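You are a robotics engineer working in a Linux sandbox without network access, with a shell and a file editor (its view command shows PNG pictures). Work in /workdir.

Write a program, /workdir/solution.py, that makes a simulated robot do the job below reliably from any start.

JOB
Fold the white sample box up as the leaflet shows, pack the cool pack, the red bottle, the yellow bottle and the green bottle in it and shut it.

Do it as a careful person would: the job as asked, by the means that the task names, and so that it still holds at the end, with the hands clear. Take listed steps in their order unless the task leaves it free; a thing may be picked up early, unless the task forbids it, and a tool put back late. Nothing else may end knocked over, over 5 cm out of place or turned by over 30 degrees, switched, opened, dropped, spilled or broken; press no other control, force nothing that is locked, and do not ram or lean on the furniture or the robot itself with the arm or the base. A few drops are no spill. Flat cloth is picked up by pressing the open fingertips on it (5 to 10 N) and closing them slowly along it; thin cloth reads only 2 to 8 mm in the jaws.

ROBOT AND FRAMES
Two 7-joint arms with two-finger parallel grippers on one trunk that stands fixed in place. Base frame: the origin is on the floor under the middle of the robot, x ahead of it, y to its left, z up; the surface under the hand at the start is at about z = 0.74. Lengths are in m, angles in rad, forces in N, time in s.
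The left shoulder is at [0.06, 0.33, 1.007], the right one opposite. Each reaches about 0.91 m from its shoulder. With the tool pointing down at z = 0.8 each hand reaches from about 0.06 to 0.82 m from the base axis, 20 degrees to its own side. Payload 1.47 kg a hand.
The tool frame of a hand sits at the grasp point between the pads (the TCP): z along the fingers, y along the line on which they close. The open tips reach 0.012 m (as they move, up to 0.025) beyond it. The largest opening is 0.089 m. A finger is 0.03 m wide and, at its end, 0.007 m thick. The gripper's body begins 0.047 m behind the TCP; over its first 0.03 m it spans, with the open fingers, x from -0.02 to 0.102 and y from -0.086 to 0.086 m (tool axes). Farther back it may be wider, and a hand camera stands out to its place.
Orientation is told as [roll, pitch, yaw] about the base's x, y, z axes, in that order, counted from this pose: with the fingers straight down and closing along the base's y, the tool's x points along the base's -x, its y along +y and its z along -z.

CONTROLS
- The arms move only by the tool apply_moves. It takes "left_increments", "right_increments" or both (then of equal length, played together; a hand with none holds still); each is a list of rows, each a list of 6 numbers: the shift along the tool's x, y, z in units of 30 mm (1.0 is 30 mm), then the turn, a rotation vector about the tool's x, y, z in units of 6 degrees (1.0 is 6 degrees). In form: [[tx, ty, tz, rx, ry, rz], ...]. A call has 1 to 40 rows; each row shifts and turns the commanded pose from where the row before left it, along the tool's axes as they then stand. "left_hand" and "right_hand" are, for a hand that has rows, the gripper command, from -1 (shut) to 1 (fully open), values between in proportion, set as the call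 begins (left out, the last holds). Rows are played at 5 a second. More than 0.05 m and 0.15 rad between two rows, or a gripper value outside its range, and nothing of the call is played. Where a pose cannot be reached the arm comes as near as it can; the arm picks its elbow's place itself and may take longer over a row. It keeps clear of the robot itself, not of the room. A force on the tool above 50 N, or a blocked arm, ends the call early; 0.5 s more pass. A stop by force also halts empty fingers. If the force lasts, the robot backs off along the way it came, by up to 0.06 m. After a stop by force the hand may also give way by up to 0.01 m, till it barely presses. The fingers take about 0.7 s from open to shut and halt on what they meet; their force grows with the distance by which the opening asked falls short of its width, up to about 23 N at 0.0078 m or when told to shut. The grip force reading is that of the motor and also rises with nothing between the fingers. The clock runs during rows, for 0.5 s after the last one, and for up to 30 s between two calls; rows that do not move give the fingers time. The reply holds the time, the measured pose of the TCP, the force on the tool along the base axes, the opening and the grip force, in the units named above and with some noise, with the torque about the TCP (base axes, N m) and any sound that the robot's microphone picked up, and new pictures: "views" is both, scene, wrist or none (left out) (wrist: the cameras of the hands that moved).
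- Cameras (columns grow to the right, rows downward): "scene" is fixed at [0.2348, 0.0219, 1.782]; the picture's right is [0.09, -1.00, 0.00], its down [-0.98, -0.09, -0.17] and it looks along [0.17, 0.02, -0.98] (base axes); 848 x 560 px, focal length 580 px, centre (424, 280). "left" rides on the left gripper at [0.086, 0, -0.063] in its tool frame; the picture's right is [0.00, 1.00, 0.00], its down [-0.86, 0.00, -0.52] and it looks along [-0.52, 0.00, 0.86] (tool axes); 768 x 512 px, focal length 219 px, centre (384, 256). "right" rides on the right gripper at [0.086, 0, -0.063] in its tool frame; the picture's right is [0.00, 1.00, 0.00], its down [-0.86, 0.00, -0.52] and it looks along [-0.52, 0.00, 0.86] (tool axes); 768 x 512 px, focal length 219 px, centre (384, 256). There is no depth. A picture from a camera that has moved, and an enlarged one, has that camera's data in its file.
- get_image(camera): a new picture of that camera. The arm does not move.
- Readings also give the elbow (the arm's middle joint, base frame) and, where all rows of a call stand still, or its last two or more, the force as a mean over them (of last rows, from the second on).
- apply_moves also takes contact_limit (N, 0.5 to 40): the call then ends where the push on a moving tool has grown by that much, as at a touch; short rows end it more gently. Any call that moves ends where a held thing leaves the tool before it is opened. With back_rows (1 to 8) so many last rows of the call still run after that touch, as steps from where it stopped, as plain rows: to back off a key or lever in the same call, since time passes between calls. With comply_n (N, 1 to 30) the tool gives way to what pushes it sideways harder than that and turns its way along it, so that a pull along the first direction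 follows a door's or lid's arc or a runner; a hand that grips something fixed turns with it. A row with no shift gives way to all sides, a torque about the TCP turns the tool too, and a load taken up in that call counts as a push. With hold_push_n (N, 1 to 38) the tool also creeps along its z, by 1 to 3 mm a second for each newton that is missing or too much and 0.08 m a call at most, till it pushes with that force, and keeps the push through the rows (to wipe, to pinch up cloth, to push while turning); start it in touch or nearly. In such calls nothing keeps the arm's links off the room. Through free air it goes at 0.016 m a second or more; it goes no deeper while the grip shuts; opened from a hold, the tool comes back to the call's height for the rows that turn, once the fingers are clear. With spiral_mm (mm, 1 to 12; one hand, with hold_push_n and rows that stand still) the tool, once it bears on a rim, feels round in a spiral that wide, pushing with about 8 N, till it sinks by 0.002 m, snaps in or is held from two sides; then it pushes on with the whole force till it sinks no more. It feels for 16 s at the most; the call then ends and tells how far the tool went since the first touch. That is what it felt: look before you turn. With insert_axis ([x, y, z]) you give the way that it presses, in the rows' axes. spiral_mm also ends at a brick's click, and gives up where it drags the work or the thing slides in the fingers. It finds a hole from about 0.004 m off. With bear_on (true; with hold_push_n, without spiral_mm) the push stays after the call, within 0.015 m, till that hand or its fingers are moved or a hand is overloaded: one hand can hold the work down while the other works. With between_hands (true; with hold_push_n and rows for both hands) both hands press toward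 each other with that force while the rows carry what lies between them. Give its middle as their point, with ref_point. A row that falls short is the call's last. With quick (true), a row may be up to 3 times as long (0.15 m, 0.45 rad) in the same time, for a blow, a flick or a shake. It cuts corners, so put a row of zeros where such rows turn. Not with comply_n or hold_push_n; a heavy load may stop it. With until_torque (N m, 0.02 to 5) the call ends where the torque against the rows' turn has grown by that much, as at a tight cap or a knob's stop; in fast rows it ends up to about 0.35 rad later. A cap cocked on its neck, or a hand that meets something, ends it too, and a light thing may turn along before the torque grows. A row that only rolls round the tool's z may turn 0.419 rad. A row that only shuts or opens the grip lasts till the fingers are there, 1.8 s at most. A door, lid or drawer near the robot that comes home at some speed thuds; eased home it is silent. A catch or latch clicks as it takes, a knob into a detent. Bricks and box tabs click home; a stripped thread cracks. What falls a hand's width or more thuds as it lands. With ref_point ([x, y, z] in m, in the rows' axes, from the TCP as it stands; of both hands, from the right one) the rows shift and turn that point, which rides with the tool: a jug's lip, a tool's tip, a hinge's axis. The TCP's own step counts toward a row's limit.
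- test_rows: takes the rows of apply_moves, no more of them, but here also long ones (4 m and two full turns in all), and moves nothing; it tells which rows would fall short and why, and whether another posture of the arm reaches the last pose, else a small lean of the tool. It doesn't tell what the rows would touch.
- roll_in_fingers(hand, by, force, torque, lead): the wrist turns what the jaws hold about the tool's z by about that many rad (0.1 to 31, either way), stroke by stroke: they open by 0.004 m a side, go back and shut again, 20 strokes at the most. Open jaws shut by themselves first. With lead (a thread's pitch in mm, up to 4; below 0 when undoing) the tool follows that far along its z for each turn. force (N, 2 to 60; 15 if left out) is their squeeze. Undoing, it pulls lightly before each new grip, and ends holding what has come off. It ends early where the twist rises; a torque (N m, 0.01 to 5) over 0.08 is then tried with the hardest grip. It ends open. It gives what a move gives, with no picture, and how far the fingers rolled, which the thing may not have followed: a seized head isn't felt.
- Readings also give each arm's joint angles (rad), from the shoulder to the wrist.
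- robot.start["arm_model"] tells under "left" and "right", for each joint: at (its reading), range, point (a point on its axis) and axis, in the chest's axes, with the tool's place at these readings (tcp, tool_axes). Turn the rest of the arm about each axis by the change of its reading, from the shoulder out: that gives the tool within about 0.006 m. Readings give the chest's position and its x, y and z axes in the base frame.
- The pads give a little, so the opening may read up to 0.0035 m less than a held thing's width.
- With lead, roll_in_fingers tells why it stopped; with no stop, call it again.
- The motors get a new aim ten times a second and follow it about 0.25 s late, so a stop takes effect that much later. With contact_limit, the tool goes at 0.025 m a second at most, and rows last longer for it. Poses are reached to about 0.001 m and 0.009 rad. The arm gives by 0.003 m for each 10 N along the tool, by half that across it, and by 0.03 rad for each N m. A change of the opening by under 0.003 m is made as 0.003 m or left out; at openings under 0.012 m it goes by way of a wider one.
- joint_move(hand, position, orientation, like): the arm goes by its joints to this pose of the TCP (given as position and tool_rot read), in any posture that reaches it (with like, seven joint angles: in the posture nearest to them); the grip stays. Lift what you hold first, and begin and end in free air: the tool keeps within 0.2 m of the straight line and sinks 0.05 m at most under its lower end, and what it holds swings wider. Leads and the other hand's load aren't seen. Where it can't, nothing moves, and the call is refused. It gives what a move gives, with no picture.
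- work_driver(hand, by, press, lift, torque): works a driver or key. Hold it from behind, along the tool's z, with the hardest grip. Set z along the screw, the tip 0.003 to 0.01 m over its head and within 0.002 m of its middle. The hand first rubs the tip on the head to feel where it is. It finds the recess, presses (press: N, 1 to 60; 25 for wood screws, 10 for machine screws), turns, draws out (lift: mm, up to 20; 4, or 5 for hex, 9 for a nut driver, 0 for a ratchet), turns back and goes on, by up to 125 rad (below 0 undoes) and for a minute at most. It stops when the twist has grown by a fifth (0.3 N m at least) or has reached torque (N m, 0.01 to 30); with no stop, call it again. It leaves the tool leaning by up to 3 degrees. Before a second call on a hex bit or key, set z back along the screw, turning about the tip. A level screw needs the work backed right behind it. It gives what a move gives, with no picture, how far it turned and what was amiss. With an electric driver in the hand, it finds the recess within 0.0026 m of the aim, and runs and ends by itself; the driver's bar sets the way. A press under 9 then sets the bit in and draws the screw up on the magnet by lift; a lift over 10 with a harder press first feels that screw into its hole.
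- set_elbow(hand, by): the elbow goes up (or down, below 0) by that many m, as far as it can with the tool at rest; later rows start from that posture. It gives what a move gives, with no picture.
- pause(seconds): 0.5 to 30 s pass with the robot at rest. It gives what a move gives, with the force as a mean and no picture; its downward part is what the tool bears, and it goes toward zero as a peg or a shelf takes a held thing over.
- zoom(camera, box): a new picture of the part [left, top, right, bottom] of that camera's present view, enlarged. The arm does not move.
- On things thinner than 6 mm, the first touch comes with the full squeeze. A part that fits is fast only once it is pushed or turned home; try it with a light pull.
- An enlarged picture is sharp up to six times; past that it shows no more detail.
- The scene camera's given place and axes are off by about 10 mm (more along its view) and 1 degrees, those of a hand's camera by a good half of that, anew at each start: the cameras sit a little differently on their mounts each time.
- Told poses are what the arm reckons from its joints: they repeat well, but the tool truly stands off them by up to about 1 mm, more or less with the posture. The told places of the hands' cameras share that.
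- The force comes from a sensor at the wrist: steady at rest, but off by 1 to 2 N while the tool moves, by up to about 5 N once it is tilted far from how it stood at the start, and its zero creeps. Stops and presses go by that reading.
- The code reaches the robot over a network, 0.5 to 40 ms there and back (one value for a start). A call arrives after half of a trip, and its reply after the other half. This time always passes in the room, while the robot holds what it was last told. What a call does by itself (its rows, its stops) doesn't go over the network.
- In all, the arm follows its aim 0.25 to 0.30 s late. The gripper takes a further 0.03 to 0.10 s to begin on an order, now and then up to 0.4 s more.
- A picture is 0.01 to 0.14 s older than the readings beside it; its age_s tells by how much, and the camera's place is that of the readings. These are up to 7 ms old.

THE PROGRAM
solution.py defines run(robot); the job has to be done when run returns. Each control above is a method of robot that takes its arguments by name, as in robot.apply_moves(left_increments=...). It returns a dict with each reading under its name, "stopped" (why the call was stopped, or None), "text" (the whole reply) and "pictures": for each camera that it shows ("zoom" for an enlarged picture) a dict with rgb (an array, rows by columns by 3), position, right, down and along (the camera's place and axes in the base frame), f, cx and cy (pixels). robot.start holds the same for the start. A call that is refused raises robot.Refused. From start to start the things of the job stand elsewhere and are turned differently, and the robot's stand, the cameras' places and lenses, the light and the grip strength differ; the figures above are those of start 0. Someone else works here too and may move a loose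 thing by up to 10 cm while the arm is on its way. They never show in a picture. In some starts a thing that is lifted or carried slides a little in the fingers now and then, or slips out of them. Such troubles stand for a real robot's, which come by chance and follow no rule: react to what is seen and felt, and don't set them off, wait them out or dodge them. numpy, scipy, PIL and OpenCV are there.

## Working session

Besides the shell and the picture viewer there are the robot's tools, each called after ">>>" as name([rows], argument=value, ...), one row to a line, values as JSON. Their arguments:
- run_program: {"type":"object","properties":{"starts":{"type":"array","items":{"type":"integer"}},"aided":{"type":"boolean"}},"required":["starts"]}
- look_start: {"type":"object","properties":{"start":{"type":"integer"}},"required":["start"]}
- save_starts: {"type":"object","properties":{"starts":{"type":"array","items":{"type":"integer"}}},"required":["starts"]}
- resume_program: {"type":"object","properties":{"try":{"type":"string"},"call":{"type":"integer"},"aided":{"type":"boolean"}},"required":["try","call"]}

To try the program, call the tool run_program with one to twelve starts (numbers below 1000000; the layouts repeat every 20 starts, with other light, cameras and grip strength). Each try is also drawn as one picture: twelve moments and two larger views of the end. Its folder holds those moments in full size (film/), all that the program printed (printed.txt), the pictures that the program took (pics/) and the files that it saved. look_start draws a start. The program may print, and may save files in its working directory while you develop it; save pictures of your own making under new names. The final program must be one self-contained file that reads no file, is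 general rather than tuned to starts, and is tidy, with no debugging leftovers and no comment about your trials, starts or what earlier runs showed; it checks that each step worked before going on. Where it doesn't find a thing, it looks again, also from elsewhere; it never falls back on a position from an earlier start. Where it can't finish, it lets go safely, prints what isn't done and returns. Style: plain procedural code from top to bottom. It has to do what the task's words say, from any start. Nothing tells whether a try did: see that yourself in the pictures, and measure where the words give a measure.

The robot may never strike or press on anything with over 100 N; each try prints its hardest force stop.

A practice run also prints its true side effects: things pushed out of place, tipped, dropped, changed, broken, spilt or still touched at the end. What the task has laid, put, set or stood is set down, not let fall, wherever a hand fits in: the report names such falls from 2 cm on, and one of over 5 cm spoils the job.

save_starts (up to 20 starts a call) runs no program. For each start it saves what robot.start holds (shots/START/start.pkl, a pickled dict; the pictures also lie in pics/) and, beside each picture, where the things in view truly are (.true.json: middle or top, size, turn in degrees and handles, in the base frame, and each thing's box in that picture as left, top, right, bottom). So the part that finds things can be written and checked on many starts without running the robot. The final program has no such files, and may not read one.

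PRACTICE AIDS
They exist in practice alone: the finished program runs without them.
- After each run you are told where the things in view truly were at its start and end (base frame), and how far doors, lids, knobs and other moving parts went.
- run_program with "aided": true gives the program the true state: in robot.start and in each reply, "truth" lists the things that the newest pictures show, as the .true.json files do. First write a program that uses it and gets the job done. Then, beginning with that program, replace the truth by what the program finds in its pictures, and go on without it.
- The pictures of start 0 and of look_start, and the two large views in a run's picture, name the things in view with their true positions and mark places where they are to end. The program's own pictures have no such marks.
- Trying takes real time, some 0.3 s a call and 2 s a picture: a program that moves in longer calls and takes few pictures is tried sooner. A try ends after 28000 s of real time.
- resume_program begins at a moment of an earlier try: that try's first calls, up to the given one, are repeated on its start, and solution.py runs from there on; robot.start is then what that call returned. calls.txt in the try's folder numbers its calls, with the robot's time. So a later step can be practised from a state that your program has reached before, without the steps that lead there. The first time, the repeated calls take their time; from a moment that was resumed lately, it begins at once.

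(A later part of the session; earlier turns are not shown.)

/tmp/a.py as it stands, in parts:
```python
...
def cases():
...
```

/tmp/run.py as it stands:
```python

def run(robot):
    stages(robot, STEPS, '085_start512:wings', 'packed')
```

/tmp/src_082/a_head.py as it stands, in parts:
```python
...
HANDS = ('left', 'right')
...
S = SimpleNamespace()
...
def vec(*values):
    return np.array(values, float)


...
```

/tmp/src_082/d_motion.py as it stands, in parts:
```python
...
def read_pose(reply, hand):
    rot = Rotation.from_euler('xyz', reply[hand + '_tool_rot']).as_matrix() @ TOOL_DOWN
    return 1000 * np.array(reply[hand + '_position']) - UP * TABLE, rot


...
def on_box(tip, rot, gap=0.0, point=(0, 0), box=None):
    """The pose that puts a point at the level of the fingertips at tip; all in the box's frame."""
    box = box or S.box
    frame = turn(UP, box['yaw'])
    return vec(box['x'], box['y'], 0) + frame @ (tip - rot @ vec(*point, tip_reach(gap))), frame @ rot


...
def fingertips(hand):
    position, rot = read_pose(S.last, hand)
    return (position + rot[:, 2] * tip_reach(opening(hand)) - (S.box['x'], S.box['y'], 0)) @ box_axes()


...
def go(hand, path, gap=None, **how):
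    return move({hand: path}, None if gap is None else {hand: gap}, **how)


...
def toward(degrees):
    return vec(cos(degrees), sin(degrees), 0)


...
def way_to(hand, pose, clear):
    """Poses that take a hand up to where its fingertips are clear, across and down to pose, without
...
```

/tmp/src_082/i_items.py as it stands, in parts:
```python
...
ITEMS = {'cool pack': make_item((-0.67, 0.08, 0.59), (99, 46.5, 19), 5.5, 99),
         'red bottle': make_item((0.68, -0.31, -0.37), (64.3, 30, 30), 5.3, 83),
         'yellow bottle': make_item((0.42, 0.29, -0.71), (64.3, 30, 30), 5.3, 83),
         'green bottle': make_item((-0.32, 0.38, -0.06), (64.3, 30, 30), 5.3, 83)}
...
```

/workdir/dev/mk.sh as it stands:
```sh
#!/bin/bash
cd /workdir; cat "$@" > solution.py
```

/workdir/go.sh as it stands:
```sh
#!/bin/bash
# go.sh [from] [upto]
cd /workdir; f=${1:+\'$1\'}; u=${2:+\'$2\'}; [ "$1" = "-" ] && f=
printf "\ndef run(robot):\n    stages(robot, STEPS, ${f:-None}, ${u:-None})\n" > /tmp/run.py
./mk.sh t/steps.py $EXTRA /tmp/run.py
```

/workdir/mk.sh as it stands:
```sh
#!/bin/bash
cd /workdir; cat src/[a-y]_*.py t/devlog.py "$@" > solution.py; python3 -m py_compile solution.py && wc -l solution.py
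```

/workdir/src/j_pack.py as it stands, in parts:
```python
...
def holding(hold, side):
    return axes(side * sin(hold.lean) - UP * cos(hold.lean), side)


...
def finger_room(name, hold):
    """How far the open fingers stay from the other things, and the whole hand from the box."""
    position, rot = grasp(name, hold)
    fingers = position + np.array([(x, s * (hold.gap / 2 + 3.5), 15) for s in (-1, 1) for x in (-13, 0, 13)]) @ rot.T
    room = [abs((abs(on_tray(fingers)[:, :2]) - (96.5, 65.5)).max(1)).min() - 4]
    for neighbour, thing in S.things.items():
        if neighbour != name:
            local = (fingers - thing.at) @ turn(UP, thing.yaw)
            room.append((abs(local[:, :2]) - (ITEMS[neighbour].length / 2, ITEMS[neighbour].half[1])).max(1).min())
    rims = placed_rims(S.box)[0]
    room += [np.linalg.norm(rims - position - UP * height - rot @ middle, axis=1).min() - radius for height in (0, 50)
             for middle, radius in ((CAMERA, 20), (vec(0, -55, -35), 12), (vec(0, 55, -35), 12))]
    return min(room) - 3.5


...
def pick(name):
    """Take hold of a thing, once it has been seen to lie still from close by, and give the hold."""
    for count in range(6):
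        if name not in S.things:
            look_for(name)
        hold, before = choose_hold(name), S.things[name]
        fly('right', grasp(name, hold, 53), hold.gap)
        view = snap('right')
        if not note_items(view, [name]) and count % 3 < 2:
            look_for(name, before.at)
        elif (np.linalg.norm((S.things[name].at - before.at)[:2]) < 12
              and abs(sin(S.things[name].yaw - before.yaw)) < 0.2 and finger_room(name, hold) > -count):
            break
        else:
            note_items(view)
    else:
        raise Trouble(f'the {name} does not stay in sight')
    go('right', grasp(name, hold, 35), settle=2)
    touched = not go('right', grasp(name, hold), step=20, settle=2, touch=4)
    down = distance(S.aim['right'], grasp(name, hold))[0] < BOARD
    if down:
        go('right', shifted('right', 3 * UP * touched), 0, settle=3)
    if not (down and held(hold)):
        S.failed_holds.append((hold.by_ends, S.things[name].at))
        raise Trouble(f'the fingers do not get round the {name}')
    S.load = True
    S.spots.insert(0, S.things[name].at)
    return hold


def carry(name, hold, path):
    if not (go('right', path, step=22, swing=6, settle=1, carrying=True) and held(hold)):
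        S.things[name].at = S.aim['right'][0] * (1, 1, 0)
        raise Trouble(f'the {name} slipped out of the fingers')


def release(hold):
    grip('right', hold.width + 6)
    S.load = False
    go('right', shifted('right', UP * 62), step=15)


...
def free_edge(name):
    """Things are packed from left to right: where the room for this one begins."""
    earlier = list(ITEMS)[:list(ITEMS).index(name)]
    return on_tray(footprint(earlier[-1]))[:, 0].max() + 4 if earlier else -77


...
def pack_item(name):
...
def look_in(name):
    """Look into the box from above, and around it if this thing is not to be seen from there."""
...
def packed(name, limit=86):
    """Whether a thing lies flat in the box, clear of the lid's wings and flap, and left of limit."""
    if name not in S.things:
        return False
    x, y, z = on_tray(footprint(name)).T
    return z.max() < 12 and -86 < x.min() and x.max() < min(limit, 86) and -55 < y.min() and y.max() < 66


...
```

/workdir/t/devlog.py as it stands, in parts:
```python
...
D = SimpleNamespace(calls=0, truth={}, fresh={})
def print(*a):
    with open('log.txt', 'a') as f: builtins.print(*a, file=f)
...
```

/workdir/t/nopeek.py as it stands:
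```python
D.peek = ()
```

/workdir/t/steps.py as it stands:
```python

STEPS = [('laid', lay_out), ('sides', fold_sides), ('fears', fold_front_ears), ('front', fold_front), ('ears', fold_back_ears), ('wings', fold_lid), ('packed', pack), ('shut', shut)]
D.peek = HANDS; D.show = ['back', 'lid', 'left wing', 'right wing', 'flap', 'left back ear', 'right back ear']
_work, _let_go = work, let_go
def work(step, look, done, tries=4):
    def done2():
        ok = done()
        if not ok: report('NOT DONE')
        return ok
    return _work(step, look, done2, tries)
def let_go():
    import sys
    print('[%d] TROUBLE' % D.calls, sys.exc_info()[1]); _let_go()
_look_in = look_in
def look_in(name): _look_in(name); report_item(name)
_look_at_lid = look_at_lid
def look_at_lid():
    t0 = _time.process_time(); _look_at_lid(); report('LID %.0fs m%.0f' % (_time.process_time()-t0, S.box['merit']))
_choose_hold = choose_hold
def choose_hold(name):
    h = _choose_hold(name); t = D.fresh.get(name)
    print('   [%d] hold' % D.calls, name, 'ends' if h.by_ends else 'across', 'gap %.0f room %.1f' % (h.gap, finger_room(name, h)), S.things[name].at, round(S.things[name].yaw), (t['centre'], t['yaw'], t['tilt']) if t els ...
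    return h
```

```bash
cd /workdir && cat > t/x.py <<'P'
exec(open('/workdir/t/nopeek.py').read())
CASES = eval(open('/workdir/t/cases.txt').read())
def pack2():
    S.last = S.robot.pause(seconds=0.5); S.aim = {h: read_pose(S.last, h) for h in HANDS}
    S.box.update(x=460, y=218, yaw=-93)
    S.things['cool pack'] = S.laid['cool pack'] = SimpleNamespace(at=vec(466, 270, 3), yaw=-2)
    S.things['red bottle'] = S.laid['red bottle'] = SimpleNamespace(at=vec(463, 230, 3), yaw=-2)
    S.spots = [vec(467, -13, 8), vec(408, -26, 8), vec(492, -123, 8)]
    name = 'yellow bottle'
    look_in(name)
    S.failed_holds = [(True, S.things[name].at)]
    for x, y, angle in CASES:
        print('=== CASE', x, y, angle)
        hold = pick(name)
        rot = holding(hold, toward(angle + (90 if hold.by_ends else 0)))
        over = lambda z: on_box(vec(x, y, z + hold.low), rot, hold.width)
        carry(name, hold, way_to('right', over(66), 66))
        go('right', over(0), step=20, settle=2, touch=2, carrying=True)
        print('   set down at', fingertips('right'))
        release(hold); S.laid.pop(name, None)
        look_in(name)
        limit = free_edge(name) + 2 * ITEMS[name].half[1] + 14
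        work(lambda: pack_item(name), lambda: look_in(name), lambda: packed(name, limit), 6)
STEPS[-2] = ('packed', pack2)
P
echo "[(50, 0, 50), (120, 0, 90), (-25, 0, 30), (20, 0, 10)]" > t/cases.txt; EXTRA=t/x.py ./go.sh 085_start512:wings packed
```

```text
2056 solution.py
```

>>> resume_program(try="084_start512", call=352, aided=true)

```text
start 512: the program ran to its end; ended at 692 s after 18 calls; force stops 0; side effects: none; picture: runs/088_start512/film.png
truly, at the start (base frame, m): white sample box middle [0.602, 0.259, 0.741], turned -110.0 degrees; cool pack middle [0.492, -0.123, 0.758], turned -77.0 degrees; white sample box inside top [0.604, 0.259, 0.743], turned -110.0 degrees; red bottle middle [0.408, -0.026, 0.763], turned -77.0 degrees; yellow bottle middle [0.467, -0.013, 0.763], turned -77.0 degrees; green bottle middle [0.525, 0.001, 0.763], turned -77.0 degrees; white sample board middle [0.479, -0.065, 0.744], turned -77.0 degrees; white sample box inner wall middle [0.471, 0.308, 0.741], turned to 0.0 degrees (shut 90.0, open 0.0); white sample box right front ear middle [0.474, 0.181, 0.741], turned to -0.0 degrees (shut 90.0, open 0.0); white sample box wall top middle [0.494, 0.299, 0.741], turned to -0.0 degrees (shut 90.0, open 0.0); white sample box front wall middle [0.517, 0.291, 0.741], turned to -0.0 degrees (shut 90.0, open 0.0); white sample box right side middle [0.561, 0.148, 0.741], turned to 0.0 degrees (shut 90.0, open 0.0); white sample box left front ear middle [0.556, 0.402, 0.741], turned to -0.0 degrees (shut 90.0, open 0.0); white sample box left side middle [0.643, 0.37, 0.741], turned to 0.0 degrees (shut 90.0, open 0.0); white sample box right back ear middle [0.646, 0.117, 0.741], turned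 to 0.0 degrees (shut 90.0, open 0.0); white sample box back wall middle [0.687, 0.228, 0.741], turned to -0.0 degrees (shut 90.0, open 0.0)
truly, at the end (base frame, m): white sample box middle [0.46, 0.218, 0.741], turned -93.0 degrees; cool pack middle [0.466, 0.27, 0.753], turned -92.0 degrees; white sample box inside top [0.462, 0.218, 0.743], turned -93.0 degrees; red bottle middle [0.463, 0.23, 0.758], turned -2.0 degrees; yellow bottle middle [0.425, 0.045, 0.761], turned -136.0 degrees; green bottle middle [0.525, 0.001, 0.763], turned -77.0 degrees; white sample box right side middle [0.456, 0.121, 0.763], turned to 89.4 degrees (shut 90.0, open 0.0); white sample box right front ear middle [0.391, 0.151, 0.763], turned to 89.5 degrees (shut 90.0, open 0.0); white sample box right back ear middle [0.523, 0.143, 0.763], turned to 90.3 degrees (shut 90.0, open 0.0); white sample board middle [0.479, -0.065, 0.744], turned -77.0 degrees; white sample box right lid wing middle [0.605, 0.109, 0.818], turned to 49.9 degrees (shut 90.0, open 0.0); white sample box wall top middle [0.394, 0.221, 0.785], turned to 87.6 degrees (shut 90.0, open 0.0); white sample box inner wall middle [0.398, 0.221, 0.764], turned to 91.4 degrees (shut 90.0, open 0.0); white sample box front wall middle [0.391, 0.221, 0.763], turned to 89.3 degrees (shut 90.0, open 0.0); white sample box back wall middle [0.547, 0.214, 0.755], turned to 37.1 degrees (shut 90.0, open 0.0); white sample box lid middle [0.615, 0.211, 0.806], turned to -0.1 degrees (shut 90.0, open 0.0)
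truly, parts that move: white sample box inner wall turns from 90 (shut) to 0 (open) degrees: 0 at the start, 0 to 91.4 on the way, 91.4 at the end; white sample box right front ear turns from 90 (shut) to 0 (open) degrees: -0 at the start, -0 to 89.5 on the way, 89.5 at the end; white sample box wall top turns from 90 (shut) to 0 (open) degrees: -0 at the start, -0 to 87.6 on the way, 87.6 at the end; white sample box front wall turns from 90 (shut) to 0 (open) degrees: -0 at the start, -0 to 89.3 on the way, 89.3 at the end; white sample box right side turns from 90 (shut) to 0 (open) degrees: 0 at the start, 0 to 89.4 on the way, 89.4 at the end; white sample box left front ear turns from 90 (shut) to 0 (open) degrees: -0 at the start, -0 to -0 on the way, -0 at the end; white sample box left side turns from 90 (shut) to 0 (open) degrees: 0 at the start, 0 to 89 on the way, 89 at the end; white sample box right back ear turns from 90 (shut) to 0 (open) degrees: 0 at the start, 0 to 90.3 on the way, 90.3 at the end
FAILED in packed 310 <run_path>.Trouble: the yellow bottle slipped out of the fingers
```

```bash
cd /workdir; grep -vE "HEARD|NOT DONE" runs/088_start512/log.txt | cut -c1-150 | head -70
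```

```text
[298] yellow bottle at [162.7 -16.7   0. ] -170 miss 0.41 true [174.  -13.8  22. ] 12 tilt 89
=== CASE 50 0 50
   [298] hold yellow bottle across gap 50 room 27.6 [437.6  56.4   0. ] 98 ([0.44, 0.045, 0.762], -81.0, 89)
   [302] hold yellow bottle across gap 50 room 24.8 [442.6  42.8   8. ] -81 ([0.44, 0.045, 0.762], -81.0, 89)
   [310] STOP stopped in row 8 (right hand): the held thing left the tool; the commanded pose is now the
Traceback (most recent call last):
  File "solution.py", line 1957, in stages
    f(); report(n); save(n)
    ~^^
  File "solution.py", line 2046, in pack2
    carry(name, hold, way_to('right', over(66), 66))
    ~~~~~^^^^^^^^^^^^^^^^^^^^^^^^^^^^^^^^^^^^^^^^^^^
  File "solution.py", line 1627, in carry
    raise Trouble(f'the {name} slipped out of the fingers')
<run_path>.Trouble: the yellow bottle slipped out of the fingers

[312] t692 failed box 461 218 -92.5 seen 0.80 err [-0.2  1.3] 0.1 front 90/89 top 84/88 inner 95/91 back 38/37 flap 55/? ls 89/? lfe 90/? lbe 90/? lw 
```

```bash
cd /workdir && python3 - <<'P'
s=open('t/x.py').read()
a=s.index("        hold = pick(name)"); b=s.index("        limit = ")
s=s[:a]+'''        D.set = False
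        def setup():
            hold = pick(name)
            rot = holding(hold, toward(angle + (90 if hold.by_ends else 0)))
            over = lambda z: on_box(vec(x, y, z + hold.low), rot, hold.width)
            carry(name, hold, way_to('right', over(52), 56))
            go('right', over(0), step=20, settle=2, touch=2, carrying=True)
            print('   set down at', fingertips('right'))
            release(hold); S.laid.pop(name, None); D.set = True
        work(setup, lambda: look_in(name), lambda: D.set, 6)
'''+s[b:]
open('t/x.py','w').write(s)
P
EXTRA=t/x.py ./go.sh 085_start512:wings packed
```

```text
2058 solution.py
```

>>> resume_program(try="084_start512", call=352, aided=true)

```text
start 512: the program ran to its end; ended at 1151 s after 339 calls; force stops 0; side effects: none; picture: runs/089_start512/film.png
truly, at the start (base frame, m): white sample box middle [0.602, 0.259, 0.741], turned -110.0 degrees; cool pack middle [0.492, -0.123, 0.758], turned -77.0 degrees; white sample box inside top [0.604, 0.259, 0.743], turned -110.0 degrees; red bottle middle [0.408, -0.026, 0.763], turned -77.0 degrees; yellow bottle middle [0.467, -0.013, 0.763], turned -77.0 degrees; green bottle middle [0.525, 0.001, 0.763], turned -77.0 degrees; white sample board middle [0.479, -0.065, 0.744], turned -77.0 degrees; white sample box inner wall middle [0.471, 0.308, 0.741], turned to 0.0 degrees (shut 90.0, open 0.0); white sample box right front ear middle [0.474, 0.181, 0.741], turned to -0.0 degrees (shut 90.0, open 0.0); white sample box wall top middle [0.494, 0.299, 0.741], turned to -0.0 degrees (shut 90.0, open 0.0); white sample box front wall middle [0.517, 0.291, 0.741], turned to -0.0 degrees (shut 90.0, open 0.0); white sample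 box right side middle [0.561, 0.148, 0.741], turned to 0.0 degrees (shut 90.0, open 0.0); white sample box left front ear middle [0.556, 0.402, 0.741], turned to -0.0 degrees (shut 90.0, open 0.0); white sample box left side middle [0.643, 0.37, 0.741], turned to 0.0 degrees (shut 90.0, open 0.0); white sample box right back ear middle [0.646, 0.117, 0.741], turned to 0.0 degrees (shut 90.0, open 0.0); white sample box back wall middle [0.687, 0.228, 0.741], turned to -0.0 degrees (shut 90.0, open 0.0)
truly, at the end (base frame, m): white sample box middle [0.461, 0.221, 0.741], turned -92.0 degrees; cool pack middle [0.465, 0.272, 0.753], turned -91.0 degrees; red bottle middle [0.464, 0.232, 0.758], turned -2.0 degrees; yellow bottle middle [0.462, 0.246, 0.788], turned 118.0 degrees; green bottle middle [0.525, 0.001, 0.763], turned -77.0 degrees; white sample box wall top middle [0.395, 0.223, 0.785], turned to 87.1 degrees (shut 90.0, open 0.0); white sample box inner wall middle [0.399, 0.223, 0.764], turned to 91.9 degrees (shut 90.0, open 0.0); white sample box front wall middle [0.392, 0.223, 0.763], turned to 89.3 degrees (shut 90.0, open 0.0); white sample box right side middle [0.458, 0.124, 0.763], turned to 89.4 degrees (shut 90.0, open 0.0); white sample box left side middle [0.464, 0.317, 0.763], turned to 89.0 degrees (shut 90.0, open 0.0); white sample box right back ear middle [0.524, 0.146, 0.763], turned to 90.3 degrees (shut 90.0, open 0.0); white sample box left back ear middle [0.529, 0.291, 0.763], turned to 89.5 degrees (shut 90.0, open 0.0); white sample box back wall middle [0.547, 0.218, 0.754], turned to 36.8 degrees (shut 90.0, open 0.0); white sample box lid middle [0.616, 0.215, 0.805], turned to -0.3 degrees (shut 90.0, open 0.0); white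 sample box right lid wing middle [0.607, 0.113, 0.817], turned to 49.9 degrees (shut 90.0, open 0.0); white sample box left lid wing middle [0.614, 0.318, 0.817], turned to 50.0 degrees (shut 90.0, open 0.0)
truly, parts that move: white sample box inner wall turns from 90 (shut) to 0 (open) degrees: 0 at the start, 0 to 92.9 on the way, 91.9 at the end; white sample box right front ear turns from 90 (shut) to 0 (open) degrees: -0 at the start, -0 to 89.5 on the way, 89.5 at the end; white sample box wall top turns from 90 (shut) to 0 (open) degrees: -0 at the start, -0 to 87.8 on the way, 87.1 at the end; white sample box front wall turns from 90 (shut) to 0 (open) degrees: -0 at the start, -0 to 89.4 on the way, 89.3 at the end; white sample box right side turns from 90 (shut) to 0 (open) degrees: 0 at the start, 0 to 89.4 on the way, 89.4 at the end; white sample box left front ear turns from 90 (shut) to 0 (open) degrees: -0 at the start, -0 to 89.5 on the way, 89.5 at the end; white sample box left side turns from 90 (shut) to 0 (open) degrees: 0 at the start, 0 to 89 on the way, 89 at the end; white sample box right back ear turns from 90 (shut) to 0 (open) degrees: 0 at the start, 0 to 90.3 on the way, 90.3 at the end
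FAILED in packed 631 <run_path>.Trouble: the yellow bottle does not stay in sight
```

```bash
cd /workdir; grep -vE "HEARD|NOT DONE|STOP" runs/089_start512/log.txt | cut -c1-140 | head -70
```

```text
[298] yellow bottle at [162.  -16.5   0. ] -170 miss 0.45 true [174.  -13.7  22. ] 12 tilt 89
=== CASE 50 0 50
   [298] hold yellow bottle across gap 50 room 27.2 [437.8  57.2   0. ] 97 ([0.44, 0.045, 0.762], -81.0, 89)
   [302] hold yellow bottle across gap 50 room 24.8 [442.9  43.1   8. ] -81 ([0.44, 0.045, 0.762], -81.0, 89)
   set down at [49.7 -0.9 59.2]
[316] yellow bottle at [45.6 -9.5  3. ] -98 miss 0.11 true [45.4 -9.5 18. ] -98 tilt 0
   [331] hold yellow bottle across gap 50 room 8.1 [460.  202.8   3. ] 174 ([0.451, 0.175, 0.758], 170.0, 0)
   [335] hold yellow bottle across gap 50 room 6.6 [450.4 174.9   3. ] 172 ([0.451, 0.175, 0.758], 170.0, 0)
   [342] hold yellow bottle across gap 50 room 6.6 [450.1 174.8   3. ] 171 ([0.451, 0.175, 0.758], 170.0, 0)
   [342] hold yellow bottle across gap 50 room 18.5 [442.3  43.9   8. ] 171 ([0.451, 0.175, 0.758], 170.0, 0)
   [342] hold yellow bottle across gap 50 room 19.0 [467. -13.   8.] 171 ([0.451, 0.175, 0.758], 170.0, 0)
   [342] hold yellow bottle ends gap 89 room 49.8 [408. -26.   8.] 171 ([0.451, 0.175, 0.758], 170.0, 0)
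   [346] hold yellow bottle ends gap 89 room 49.8 [408. -26.   8.] 171 ([0.451, 0.175, 0.758], 170.0, 0)
[363] yellow bottle at [19.8  0.6  3. ] -92 miss 0.30 true [20.6  1.7 18. ] -91 tilt 0
=== CASE 120 0 90
   [363] hold yellow bottle ends gap 89 room -2.7 [461.9 200.8   3. ] 176 ([0.463, 0.2, 0.758], 177.0, 0)
   [367] hold yellow bottle ends gap 89 room -0.6 [465.1 197.2   3. ] -180 ([0.463, 0.2, 0.758], 177.0, 0)
   [371] hold yellow bottle ends gap 89 room -1.0 [464.6 198.3   3. ] 180 ([0.463, 0.2, 0.758], 177.0, 0)
   set down at [119.9   0.2   5.1]
[389] yellow bottle at [117.8   0.4   0. ] -92 miss 0.64 true [118.4  -1.1  15. ] -91 tilt 0
   [389] hold yellow bottle ends gap 89 room -1.1 [458.5 102.6   0. ] 176 ([0.457, 0.102, 0.755], 177.0, 0)
   [397] hold yellow bottle ends gap 89 room 11.9 [393.1  93.5   0. ] 177 ([0.394, 0.094, 0.755], 177.0, 0)
[414] yellow bottle at [22.4  0.6  3. ] -87 miss 0.23 true [22.6  1.  18. ] -86 tilt 0
=== CASE -25 0 30
   [414] hold yellow bottle ends gap 89 room -2.7 [461.7 198.2   3. ] -179 ([0.462, 0.198, 0.758], -178.0, 0)
   [418] hold yellow bottle ends gap 89 room -1.4 [463.7 196.8   3. ] -179 ([0.462, 0.198, 0.758], -178.0, 0)
   [422] hold yellow bottle ends gap 89 room -1.2 [463.8 197.3   3. ] -179 ([0.462, 0.198, 0.758], -178.0, 0)
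   set down at [-25.2  -0.   37.9]
[436] yellow bottle at [-25.4  -0.6  31. ] -150 miss 0.35 true [-25.4  -0.8  48. ] -150 tilt 0
   [436] hold yellow bottle ends gap 89 room -14.1 [462.2 246.   31. ] 118 ([0.462, 0.246, 0.788], 118.0, 0)
   [440] hold yellow bottle ends gap 89 room -13.1 [461.8 245.4  32.1] 119 ([0.462, 0.246, 0.788], 118.0, 0)
   [444] hold yellow bottle ends gap 89 room -13.9 [462.2 245.4  32.1] 119 ([0.462, 0.246, 0.788], 118.0, 0)
   [448] hold yellow bottle ends gap 89 room -12.6 [461.6 244.9  31.9] 120 ([0.462, 0.246, 0.788], 118.0, 0)
   [452] hold yellow bottle ends gap 89 room -12.6 [461.7 244.9  31.8] 120 ([0.462, 0.246, 0.788], 118.0, 0)
   [456] hold yellow bottle ends gap 89 room -13.4 [461.8 245.1  31.7] 119 ([0.462, 0.246, 0.788], 118.0, 0)
[460] TROUBLE the yellow bottle does not stay in sight
[466] yellow bottle at [-25.3  -0.6  31.2] -150 miss 0.37 true [-25.3  -1.   48. ] -150 tilt 0
   [469] hold yellow bottle ends gap 89 room -14.3 [462.4 245.9  31.2] 118 ([0.462, 0.246, 0.788], 118.0, 0)
   [473] hold yellow bottle ends gap 89 room -13.3 [462.  245.2  32. ] 119 ([0.462, 0.246, 0.788], 118.0, 0)
   [477] hold yellow bottle ends gap 89 room -14.0 [462.2 245.4  32.4] 118 ([0.462, 0.246, 0.788], 118.0, 0)
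   [481] hold yellow bottle ends gap 89 room -13.0 [461.9 245.5  32.2] 119 ([0.462, 0.246, 0.788], 118.0, 0)
   [485] hold yellow bottle ends gap 89 room -13.3 [462.1 245.4  32.3] 119 ([0.462, 0.246, 0.788], 118.0, 0)
   [489] hold yellow bottle ends gap 89 room -13.6 [461.9 245.4  32.1] 118 ([0.462, 0.246, 0.788], 118.0, 0)
[493] TROUBLE the yellow bottle does not stay in sight
[499] yellow bottle at [-25.4  -0.6  31.9] -150 miss 0.37 true [-25.4  -1.1  48. ] -150 tilt 0
   [502] hold yellow bottle ends gap 89 room -14.6 [462.5 246.   31.9] 118 ([0.462, 0.246, 0.788], 118.0, 0)
   [506] hold yellow bottle ends gap 89 room -13.1 [461.8 245.3  31.9] 119 ([0.462, 0.246, 0.788], 118.0, 0)
   [510] hold yellow bottle ends gap 89 room -13.9 [462.1 245.2  32.4] 118 ([0.462, 0.246, 0.788], 118.0, 0)
   [514] hold yellow bottle ends gap 89 room -13.0 [461.9 245.3  32.4] 120 ([0.462, 0.246, 0.788], 118.0, 0)
   [518] hold yellow bottle ends gap 89 room -13.7 [462.  245.3  32. ] 119 ([0.462, 0.246, 0.788], 118.0, 0)
   [522] hold yellow bottle ends gap 89 room -13.1 [462.  245.6  32. ] 119 ([0.462, 0.246, 0.788], 118.0, 0)
[526] TROUBLE the yellow bottle does not stay in sight
[532] yellow bottle at [-25.4  -0.7  31.4] -150 miss 0.40 true [-25.3  -1.2  48. ] -150 tilt 0
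   [535] hold yellow bottle ends gap 89 room -14.4 [462.4 246.1  31.4] 118 ([0.462, 0.246, 0.788], 118.0, 0)
   [539] hold yellow bottle ends gap 89 room -13.2 [461.9 245.4  32.2] 119 ([0.462, 0.246, 0.788], 118.0, 0)
   [543] hold yellow bottle ends gap 89 room -13.4 [462.1 245.4  31.8] 119 ([0.462, 0.246, 0.788], 118.0, 0)
   [547] hold yellow bottle ends gap 89 room -13.7 [461.9 245.5  32.6] 118 ([0.462, 0.246, 0.788], 118.0, 0)
   [551] hold yellow bottle ends gap 89 room -12.9 [461.7 245.4  32.2] 119 ([0.462, 0.246, 0.788], 118.0, 0)
   [555] hold yellow bottle ends gap 89 room -14.1 [462.3 245.5  32.5] 118 ([0.462, 0.246, 0.788], 118.0, 0)
[559] TROUBLE the yellow bottle does not stay in sight
[565] yellow bottle at [-25.5  -0.6  31.6] -150 miss 0.38 true [-25.3  -1.   48. ] -150 tilt 0
   [568] hold yellow bottle ends gap 89 room -14.3 [462.3 246.1  31.6] 118 ([0.462, 0.246, 0.788], 118.0, 0)
   [572] hold yellow bottle ends gap 89 room -13.0 [461.9 245.1  31.9] 119 ([0.462, 0.246, 0.788], 118.0, 0)
   [576] hold yellow bottle ends gap 89 room -13.1 [461.8 245.1  32. ] 119 ([0.462, 0.246, 0.788], 118.0, 0)
   [580] hold yellow bottle ends gap 89 room -13.8 [462.1 245.4  32.3] 118 ([0.462, 0.246, 0.788], 118.0, 0)
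   [584] hold yellow bottle ends gap 89 room -13.3 [462.1 245.5  32.2] 119 ([0.462, 0.246, 0.788], 118.0, 0)
   [588] hold yellow bottle ends gap 89 room -13.8 [462.  245.4  31.9] 118 ([0.462, 0.246, 0.788], 118.0, 0)
[592] TROUBLE the yellow bottle does not stay in sight
[598] yellow bottle at [-25.5  -0.4  31.3] -150 miss 0.38 true [-25.5  -1.1  48. ] -150 tilt 0
   [601] hold yellow bottle ends gap 89 room -14.6 [462.6 245.9  31.3] 118 ([0.462, 0.246, 0.788], 118.0, 0)
```

```bash
cd /workdir && python3 - <<'P'
p='src/j_pack.py'; s=open(p).read()
s=s.replace("        if neighbour != name:\n","        if neighbour != name and thing.at[2] > S.things[name].at[2] - 12:\n")
s=s.replace("finger_room(name, hold) > -count):","finger_room(name, hold) > -count ** 2):")
s=s.replace('"""How far the open fingers stay from the other things, and the whole hand from the box."""','"""How far the open fingers stay from the things beside this one, and the whole hand from the box."""')
open(p,'w').write(s)
P
echo "[(-25, 0, 30), (20, 0, 10), (218, 78, 100), (78, 0, 5), (108, 0, 10)]" > t/cases.txt; EXTRA=t/x.py ./go.sh 085_start512:wings packed
```

```text
2058 solution.py
```

>>> resume_program(try="084_start512", call=352, aided=true)

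```text
start 512: the program ran to its end; ended at 722 s after 48 calls; force stops 0; side effects: none; picture: runs/090_start512/film.png
truly, at the start (base frame, m): white sample box middle [0.602, 0.259, 0.741], turned -110.0 degrees; cool pack middle [0.492, -0.123, 0.758], turned -77.0 degrees; white sample box inside top [0.604, 0.259, 0.743], turned -110.0 degrees; red bottle middle [0.408, -0.026, 0.763], turned -77.0 degrees; yellow bottle middle [0.467, -0.013, 0.763], turned -77.0 degrees; green bottle middle [0.525, 0.001, 0.763], turned -77.0 degrees; white sample board middle [0.479, -0.065, 0.744], turned -77.0 degrees; white sample box inner wall middle [0.471, 0.308, 0.741], turned to 0.0 degrees (shut 90.0, open 0.0); white sample box right front ear middle [0.474, 0.181, 0.741], turned to -0.0 degrees (shut 90.0, open 0.0); white sample box wall top middle [0.494, 0.299, 0.741], turned to -0.0 degrees (shut 90.0, open 0.0); white sample box front wall middle [0.517, 0.291, 0.741], turned to -0.0 degrees (shut 90.0, open 0.0); white sample box right side middle [0.561, 0.148, 0.741], turned to 0.0 degrees (shut 90.0, open 0.0); white sample box left front ear middle [0.556, 0.402, 0.741], turned to -0.0 degrees (shut 90.0, open 0.0); white sample box left side middle [0.643, 0.37, 0.741], turned to 0.0 degrees (shut 90.0, open 0.0); white sample box right back ear middle [0.646, 0.117, 0.741], turned to 0.0 degrees (shut 90.0, open 0.0); white sample box back wall middle [0.687, 0.228, 0.741], turned to -0.0 degrees (shut 90.0, open 0.0)
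truly, at the end (base frame, m): white sample box middle [0.477, 0.312, 0.741], turned -88.0 degrees; cool pack middle [0.478, 0.364, 0.753], turned -88.0 degrees; white sample box inside top [0.478, 0.312, 0.743], turned -88.0 degrees; red bottle middle [0.479, 0.324, 0.758], turned 2.0 degrees; yellow bottle middle [0.451, 0.244, 0.778], turned 116.0 degrees; green bottle middle [0.525, 0.001, 0.763], turned -77.0 degrees; white sample box right side middle [0.48, 0.215, 0.763], turned to 89.5 degrees (shut 90.0, open 0.0); white sample box wall top middle [0.411, 0.31, 0.785], turned to 87.6 degrees (shut 90.0, open 0.0); white sample box inner wall middle [0.415, 0.31, 0.764], turned to 91.4 degrees (shut 90.0, open 0.0); white sample box front wall middle [0.407, 0.31, 0.763], turned to 89.3 degrees (shut 90.0, open 0.0); white sample box right back ear middle [0.544, 0.241, 0.763], turned to 90.3 degrees (shut 90.0, open 0.0); white sample box back wall middle [0.563, 0.314, 0.755], turned to 36.9 degrees (shut 90.0, open 0.0); white sample box right lid wing middle [0.629, 0.214, 0.817], turned to 49.9 degrees (shut 90.0, open 0.0); white sample box left side middle [0.474, 0.409, 0.763], turned to 89.0 degrees (shut 90.0, open 0.0); white sample box left back ear middle [0.541, 0.386, 0.763], turned to 89.6 degrees (shut 90.0, open 0.0); white sample box lid middle [0.632, 0.316, 0.806], turned to -0.2 degrees (shut 90.0, open 0.0)
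truly, parts that move: white sample box inner wall turns from 90 (shut) to 0 (open) degrees: 0 at the start, 0 to 91.4 on the way, 91.4 at the end; white sample box right front ear turns from 90 (shut) to 0 (open) degrees: -0 at the start, -0 to 89.5 on the way, 89.5 at the end; white sample box wall top turns from 90 (shut) to 0 (open) degrees: -0 at the start, -0 to 87.6 on the way, 87.6 at the end; white sample box front wall turns from 90 (shut) to 0 (open) degrees: -0 at the start, -0 to 89.3 on the way, 89.3 at the end; white sample box right side turns from 90 (shut) to 0 (open) degrees: 0 at the start, 0 to 89.5 on the way, 89.5 at the end; white sample box left front ear turns from 90 (shut) to 0 (open) degrees: -0 at the start, -0 to -0 on the way, -0 at the end; white sample box left side turns from 90 (shut) to 0 (open) degrees: 0 at the start, 0 to 89 on the way, 89 at the end; white sample box right back ear turns from 90 (shut) to 0 (open) degrees: 0 at the start, 0 to 90.3 on the way, 90.3 at the end
FAILED in packed 340 <run_path>.Trouble: an arm fell short of where it had to be
```

```bash
cd /workdir; grep -vE "HEARD|NOT DONE|STOP" runs/090_start512/log.txt | cut -c1-125 | head -64
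```

```text
[298] yellow bottle at [162.6 -16.7   0. ] -170 miss 0.41 true [174.  -13.8  22. ] 12 tilt 89
=== CASE -25 0 30
   [298] hold yellow bottle across gap 50 room 26.9 [437.6  56.5   0. ] 98 ([0.44, 0.045, 0.762], -81.0, 89)
   [302] hold yellow bottle across gap 50 room 25.0 [442.5  43.    8. ] -81 ([0.44, 0.045, 0.762], -81.0, 89)
[321] TROUBLE an arm fell short of where it had to be
n pack2
    work(setup, lambda: look_in(name), lambda: D.set, 6)
    ~~~~^^^^^^^^^^^^^^^^^^^^^^^^^^^^^^^^^^^^^^^^^^^^^^^^
  File "solution.py", line 2016, in work
    return _work(step, look, done2, tries)
  File "solution.py", line 625, in work
    let_go()
    ~~~~~~^^
  File "solution.py", line 2019, in let_go
    print('[%d] TROUBLE' % D.calls, sys.exc_info()[1]); _let_go()
                                                        ~~~~~~~^^
  File "solution.py", line 614, in let_go
    move(paths, step=15)
    ~~~~^^^^^^^^^^^^^^^^
  File "solution.py", line 527, in move
    raise Trouble('an arm fell short of where it had to be')
<run_path>.Trouble: an arm fell short of where it had to be

[342] t722 failed box 461 218 -92.5 seen 0.80 err [ 94.2 -11.5] -4.3 front 90/89 top 84/88 inner 95/91 back 38/37 flap 55/? l
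```

```bash
cd /workdir && sed -n '12,48p' runs/090_start512/trace.txt | cut -c1-260 | awk 'NR<8 || NR>12' | head -24; grep STOP runs/090_start512/log.txt
```

```text
306 pick:1601<setup:2045<pack2:2052 right true [ 0.2 -1.3] -0.1 front 89 top 88 inner 91 back 37 lw 50 rs 89 rbe 90 rw 50
307 pick:1611<setup:2045<pack2:2052 | R3 tip[175.4 -12.   51.4] F[ 0.1  0.3 -0. ] g50.0
308 pick:1612<setup:2045<pack2:2052 | R4 tip[175.8 -11.8  16.6] F[0.2 0.3 0.1] g50.0
309 pick:1615<setup:2045<pack2:2052 | R4 tip[175.1 -11.9  14.6] F[0.1 0.4 0.2] g30.0
310 carry:1625<setup:2048<pack2:2052 | R32 tip[-13.9  -0.9  59.6] F[0.3 0.3 1.3] g30.0 SHORT ['right hand out of reach, approached as far as the arm can: row 29 (row 29: the arm is stretched; short by 0.004 m and 0.052 rad)'] [0.99, -0.39, -1.13, 2.13, -0.38, 
311 carry:1625<setup:2048<pack2:2052 | R4 tip[-13.8  -1.6  59.4] F[0.3 0.6 2.1] g30.0 SHORT ['right hand out of reach, approached as far as the arm can: row 1 (row 1: the arm is stretched; short by 0.006 m and 0.07 rad)'] [0.99, -0.39, -1.13, 2.13, -0.38, 1.21
312 carry:1625<setup:2048<pack2:2052 | R4 tip[-13.8  -1.6  59.4] F[0.4 0.4 2.9] g30.0 SHORT ['right hand out of reach, approached as far as the arm can: row 1 (row 1: the arm is stretched; short by 0.006 m and 0.07 rad)'] [0.99, -0.39, -1.13, 2.13, -0.38, 1.21
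318 carry:1625<setup:2048<pack2:2052 | R4 tip[-11.8  -3.   58.1] F[0.3 1.3 3. ] g30.0 SHORT ['right hand out of reach, approached as far as the arm can: row 1 (row 1: the arm is stretched; short by 0.008 m and 0.052 rad)'] [0.99, -0.39, -1.13, 2.13, -0.38, 1.2
319 carry:1625<setup:2048<pack2:2052 | R3 tip[-12.4  -3.5  58. ] F[ 0.4 -0.2  1. ] g30.0 SHORT ['right hand out of reach, approached as far as the arm can: row 1 (row 1: the arm is stretched; short by 0.014 m and 0.087 rad)'] [0.99, -0.39, -1.13, 2.13, -0.38, 
320 carry:1625<setup:2048<pack2:2052 | R2 tip[-12.3  -3.4  57.9] F[0.1 0.4 2. ] g30.0 SHORT ['right hand out of reach, approached as far as the arm can: row 1 (row 1: the arm is stretched; short by 0.014 m and 0.087 rad)'] [0.99, -0.39, -1.13, 2.13, -0.38, 1.2
321 carry:1625<setup:2048<pack2:2052 | R1 tip[-11.6  -3.3  57.9] F[0.1 0.5 1.5] g30.0 SHORT ['right hand out of reach, approached as far as the arm can: row 1 (row 1: the arm is stretched; short by 0.014 m and 0.087 rad)'] [0.99, -0.39, -1.13, 2.13, -0.38, 1.2
322 let_go:605<let_go:2019<pack2:2052 | R5 tip[-11.8  -3.3  57.7] F[-0.2  0.2 -0.4] g30.0 STOP
323 let_go:609<let_go:2019<pack2:2052 | L4 tip[-229.1    0.1  221.7] F[0.3 0.2 0.1] g50.5
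324 let_go:609<let_go:2019<pack2:2052 | R4 tip[-11.8  -3.5  58.3] F[ 0.   0.4 -0. ] g40.0
325 let_go:614<let_go:2019<pack2:2052 | L6 tip[-229.1    0.2  221.6] F[0.1 0.3 0.2] g50.5 | R6 tip[-13.1  -6.7  70.8] F[-0.   0.3 -0.2] g40.0 SHORT ['right hand out of reach, approached as far as the arm can: row 2 (row 2: the arm is stretched; short by 0.013 
326 let_go:614<let_go:2019<pack2:2052 | L5 tip[-229.1    0.1  221.7] F[0.3 0.3 0.2] g50.5 | R5 tip[-13.1  -7.7  74.4] F[ 0.1  0.3 -0.2] g40.0 SHORT ['right hand out of reach, approached as far as the arm can: row 1 (row 1: the arm is stretched; short by 0.008 
327 let_go:614<let_go:2019<pack2:2052 | L5 tip[-229.1    0.1  221.6] F[0.4 0.2 0.2] g50.5 | R5 tip[-12.9  -8.7  76.4] F[ 0.1  0.4 -0.1] g40.0 SHORT ['right hand out of reach, approached as far as the arm can: row 1 (row 1: the arm is stretched; short by 0.009 
328 let_go:614<let_go:2019<pack2:2052 | L5 tip[-229.1    0.1  221.7] F[0.3 0.4 0.3] g50.5 | R5 tip[-12.7  -8.8  78.8] F[ 0.1  0.2 -0.1] g40.0 SHORT ['right hand out of reach, approached as far as the arm can: row 1 (row 1: the arm is stretched; short by 0.008 
329 let_go:614<let_go:2019<pack2:2052 | L5 tip[-229.1    0.1  221.7] F[0.4 0.1 0.4] g50.5 | R5 tip[-12.6  -9.7  81.2] F[ 0.1  0.3 -0.1] g40.0 SHORT ['right hand out of reach, approached as far as the arm can: row 1 (row 1: the arm is stretched; short by 0.006 
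330 let_go:614<let_go:2019<pack2:2052 | L5 tip[-229.1    0.1  221.6] F[0.2 0.3 0.3] g50.5 | R5 tip[-12.9  -9.6  83.1] F[0.2 0.3 0. ] g40.0 SHORT ['right hand out of reach, approached as far as the arm can: row 1 (row 1: the arm is stretched; short by 0.006 m a
331 let_go:614<let_go:2019<pack2:2052 | L4 tip[-229.1    0.1  221.7] F[0.5 0.1 0.4] g50.5 | R4 tip[-13.2 -10.7  85.2] F[ 0.1  0.3 -0.2] g40.0 SHORT ['right hand out of reach, approached as far as the arm can: row 1 (row 1: the arm is stretched; short by 0.012 
332 let_go:614<let_go:2019<pack2:2052 | L4 tip[-229.1    0.1  221.7] F[0.2 0.3 0.2] g50.5 | R4 tip[-13.  -10.7  86.2] F[ 0.1  0.2 -0.2] g40.0 SHORT ['right hand out of reach, approached as far as the arm can: row 1 (row 1: the arm is stretched; short by 0.011 
333 let_go:614<let_go:2019<pack2:2052 | L4 tip[-229.1    0.1  221.7] F[0.3 0.3 0.1] g50.5 | R4 tip[-13.6 -10.9  87.8] F[ 0.1  0.2 -0.1] g40.0 SHORT ['right hand out of reach, approached as far as the arm can: row 1 (row 1: the arm is stretched; short by 0.01 m
334 let_go:614<let_go:2019<pack2:2052 | L4 tip[-229.1    0.1  221.7] F[0.2 0.2 0.3] g50.5 | R4 tip[-13.4 -11.8  89.5] F[ 0.2  0.4 -0.1] g40.0 SHORT ['right hand out of reach, approached as far as the arm can: row 1 (row 1: the arm is stretched; short by 0.009 
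   [322] STOP stopped in row 1 (right hand): the force on the tool changed by as much as was asked; the 
```

```bash
cd /workdir && python3 - <<'P'
s=open('t/x.py').read()
s=s.replace("    for x, y, angle in CASES:\n","    work(lambda: pack_item(name), lambda: look_in(name), lambda: packed(name), 6)\n    for x, y, angle in CASES:\n")
s=s.replace("rot = holding(hold, toward(angle + (90 if hold.by_ends else 0)))","side = toward(angle + (90 if hold.by_ends else 0)); rot = holding(hold, side * (1 if side @ vec(-0.5, 1, 0) > 0 else -1))")
open('t/x.py','w').write(s)
P
echo "[(-25, 0, 30), (20, 0, 10), (218, 78, 100), (108, 0, 10), (78, 0, 5)]" > t/cases.txt; EXTRA=t/x.py ./go.sh 085_start512:wings packed
```

```text
2059 solution.py
```

>>> resume_program(try="084_start512", call=352, aided=true)

```text
start 512: the program ran to its end; ended at 1185 s after 322 calls; force stops 0; side effects: none; picture: runs/091_start512/film.png
truly, at the start (base frame, m): white sample box middle [0.602, 0.259, 0.741], turned -110.0 degrees; cool pack middle [0.492, -0.123, 0.758], turned -77.0 degrees; white sample box inside top [0.604, 0.259, 0.743], turned -110.0 degrees; red bottle middle [0.408, -0.026, 0.763], turned -77.0 degrees; yellow bottle middle [0.467, -0.013, 0.763], turned -77.0 degrees; green bottle middle [0.525, 0.001, 0.763], turned -77.0 degrees; white sample board middle [0.479, -0.065, 0.744], turned -77.0 degrees; white sample box inner wall middle [0.471, 0.308, 0.741], turned to 0.0 degrees (shut 90.0, open 0.0); white sample box right front ear middle [0.474, 0.181, 0.741], turned to -0.0 degrees (shut 90.0, open 0.0); white sample box wall top middle [0.494, 0.299, 0.741], turned to -0.0 degrees (shut 90.0, open 0.0); white sample box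 front wall middle [0.517, 0.291, 0.741], turned to -0.0 degrees (shut 90.0, open 0.0); white sample box right side middle [0.561, 0.148, 0.741], turned to 0.0 degrees (shut 90.0, open 0.0); white sample box left front ear middle [0.556, 0.402, 0.741], turned to -0.0 degrees (shut 90.0, open 0.0); white sample box left side middle [0.643, 0.37, 0.741], turned to 0.0 degrees (shut 90.0, open 0.0); white sample box right back ear middle [0.646, 0.117, 0.741], turned to 0.0 degrees (shut 90.0, open 0.0); white sample box back wall middle [0.687, 0.228, 0.741], turned to -0.0 degrees (shut 90.0, open 0.0)
truly, at the end (base frame, m): white sample box middle [0.46, 0.218, 0.741], turned -93.0 degrees; cool pack middle [0.466, 0.271, 0.753], turned -93.0 degrees; white sample box inside top [0.462, 0.218, 0.743], turned -93.0 degrees; red bottle middle [0.466, 0.232, 0.758], turned -3.0 degrees; yellow bottle middle [0.462, 0.2, 0.758], turned -3.0 degrees; green bottle middle [0.526, 0.0, 0.763], turned -77.0 degrees; white sample box wall top middle [0.394, 0.221, 0.785], turned to 87.6 degrees (shut 90.0, open 0.0); white sample box inner wall middle [0.398, 0.221, 0.764], turned to 91.4 degrees (shut 90.0, open 0.0); white sample box front wall middle [0.391, 0.221, 0.763], turned to 89.3 degrees (shut 90.0, open 0.0); white sample box right side middle [0.456, 0.121, 0.763], turned to 89.5 degrees (shut 90.0, open 0.0); white sample box left side middle [0.465, 0.315, 0.763], turned to 89.0 degrees (shut 90.0, open 0.0); white sample box right back ear middle [0.523, 0.143, 0.763], turned to 90.3 degrees (shut 90.0, open 0.0); white sample box left back ear middle [0.529, 0.287, 0.763], turned to 89.6 degrees (shut 90.0, open 0.0); white sample box back wall middle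 [0.547, 0.214, 0.755], turned to 37.1 degrees (shut 90.0, open 0.0); white sample box left lid wing middle [0.614, 0.313, 0.817], turned to 50.0 degrees (shut 90.0, open 0.0); white sample box lid middle [0.615, 0.211, 0.806], turned to -0.2 degrees (shut 90.0, open 0.0)
truly, parts that move: white sample box inner wall turns from 90 (shut) to 0 (open) degrees: 0 at the start, 0 to 91.4 on the way, 91.4 at the end; white sample box right front ear turns from 90 (shut) to 0 (open) degrees: -0 at the start, -0 to 89.5 on the way, 89.5 at the end; white sample box wall top turns from 90 (shut) to 0 (open) degrees: -0 at the start, -0 to 87.6 on the way, 87.6 at the end; white sample box front wall turns from 90 (shut) to 0 (open) degrees: -0 at the start, -0 to 89.3 on the way, 89.3 at the end; white sample box right side turns from 90 (shut) to 0 (open) degrees: 0 at the start, 0 to 89.5 on the way, 89.5 at the end; white sample box left front ear turns from 90 (shut) to 0 (open) degrees: -0 at the start, -0 to 89.5 on the way, 89.5 at the end; white sample box left side turns from 90 (shut) to 0 (open) degrees: 0 at the start, 0 to 89 on the way, 89 at the end; white sample box right back ear turns from 90 (shut) to 0 (open) degrees: 0 at the start, 0 to 90.3 on the way, 90.3 at the end
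```

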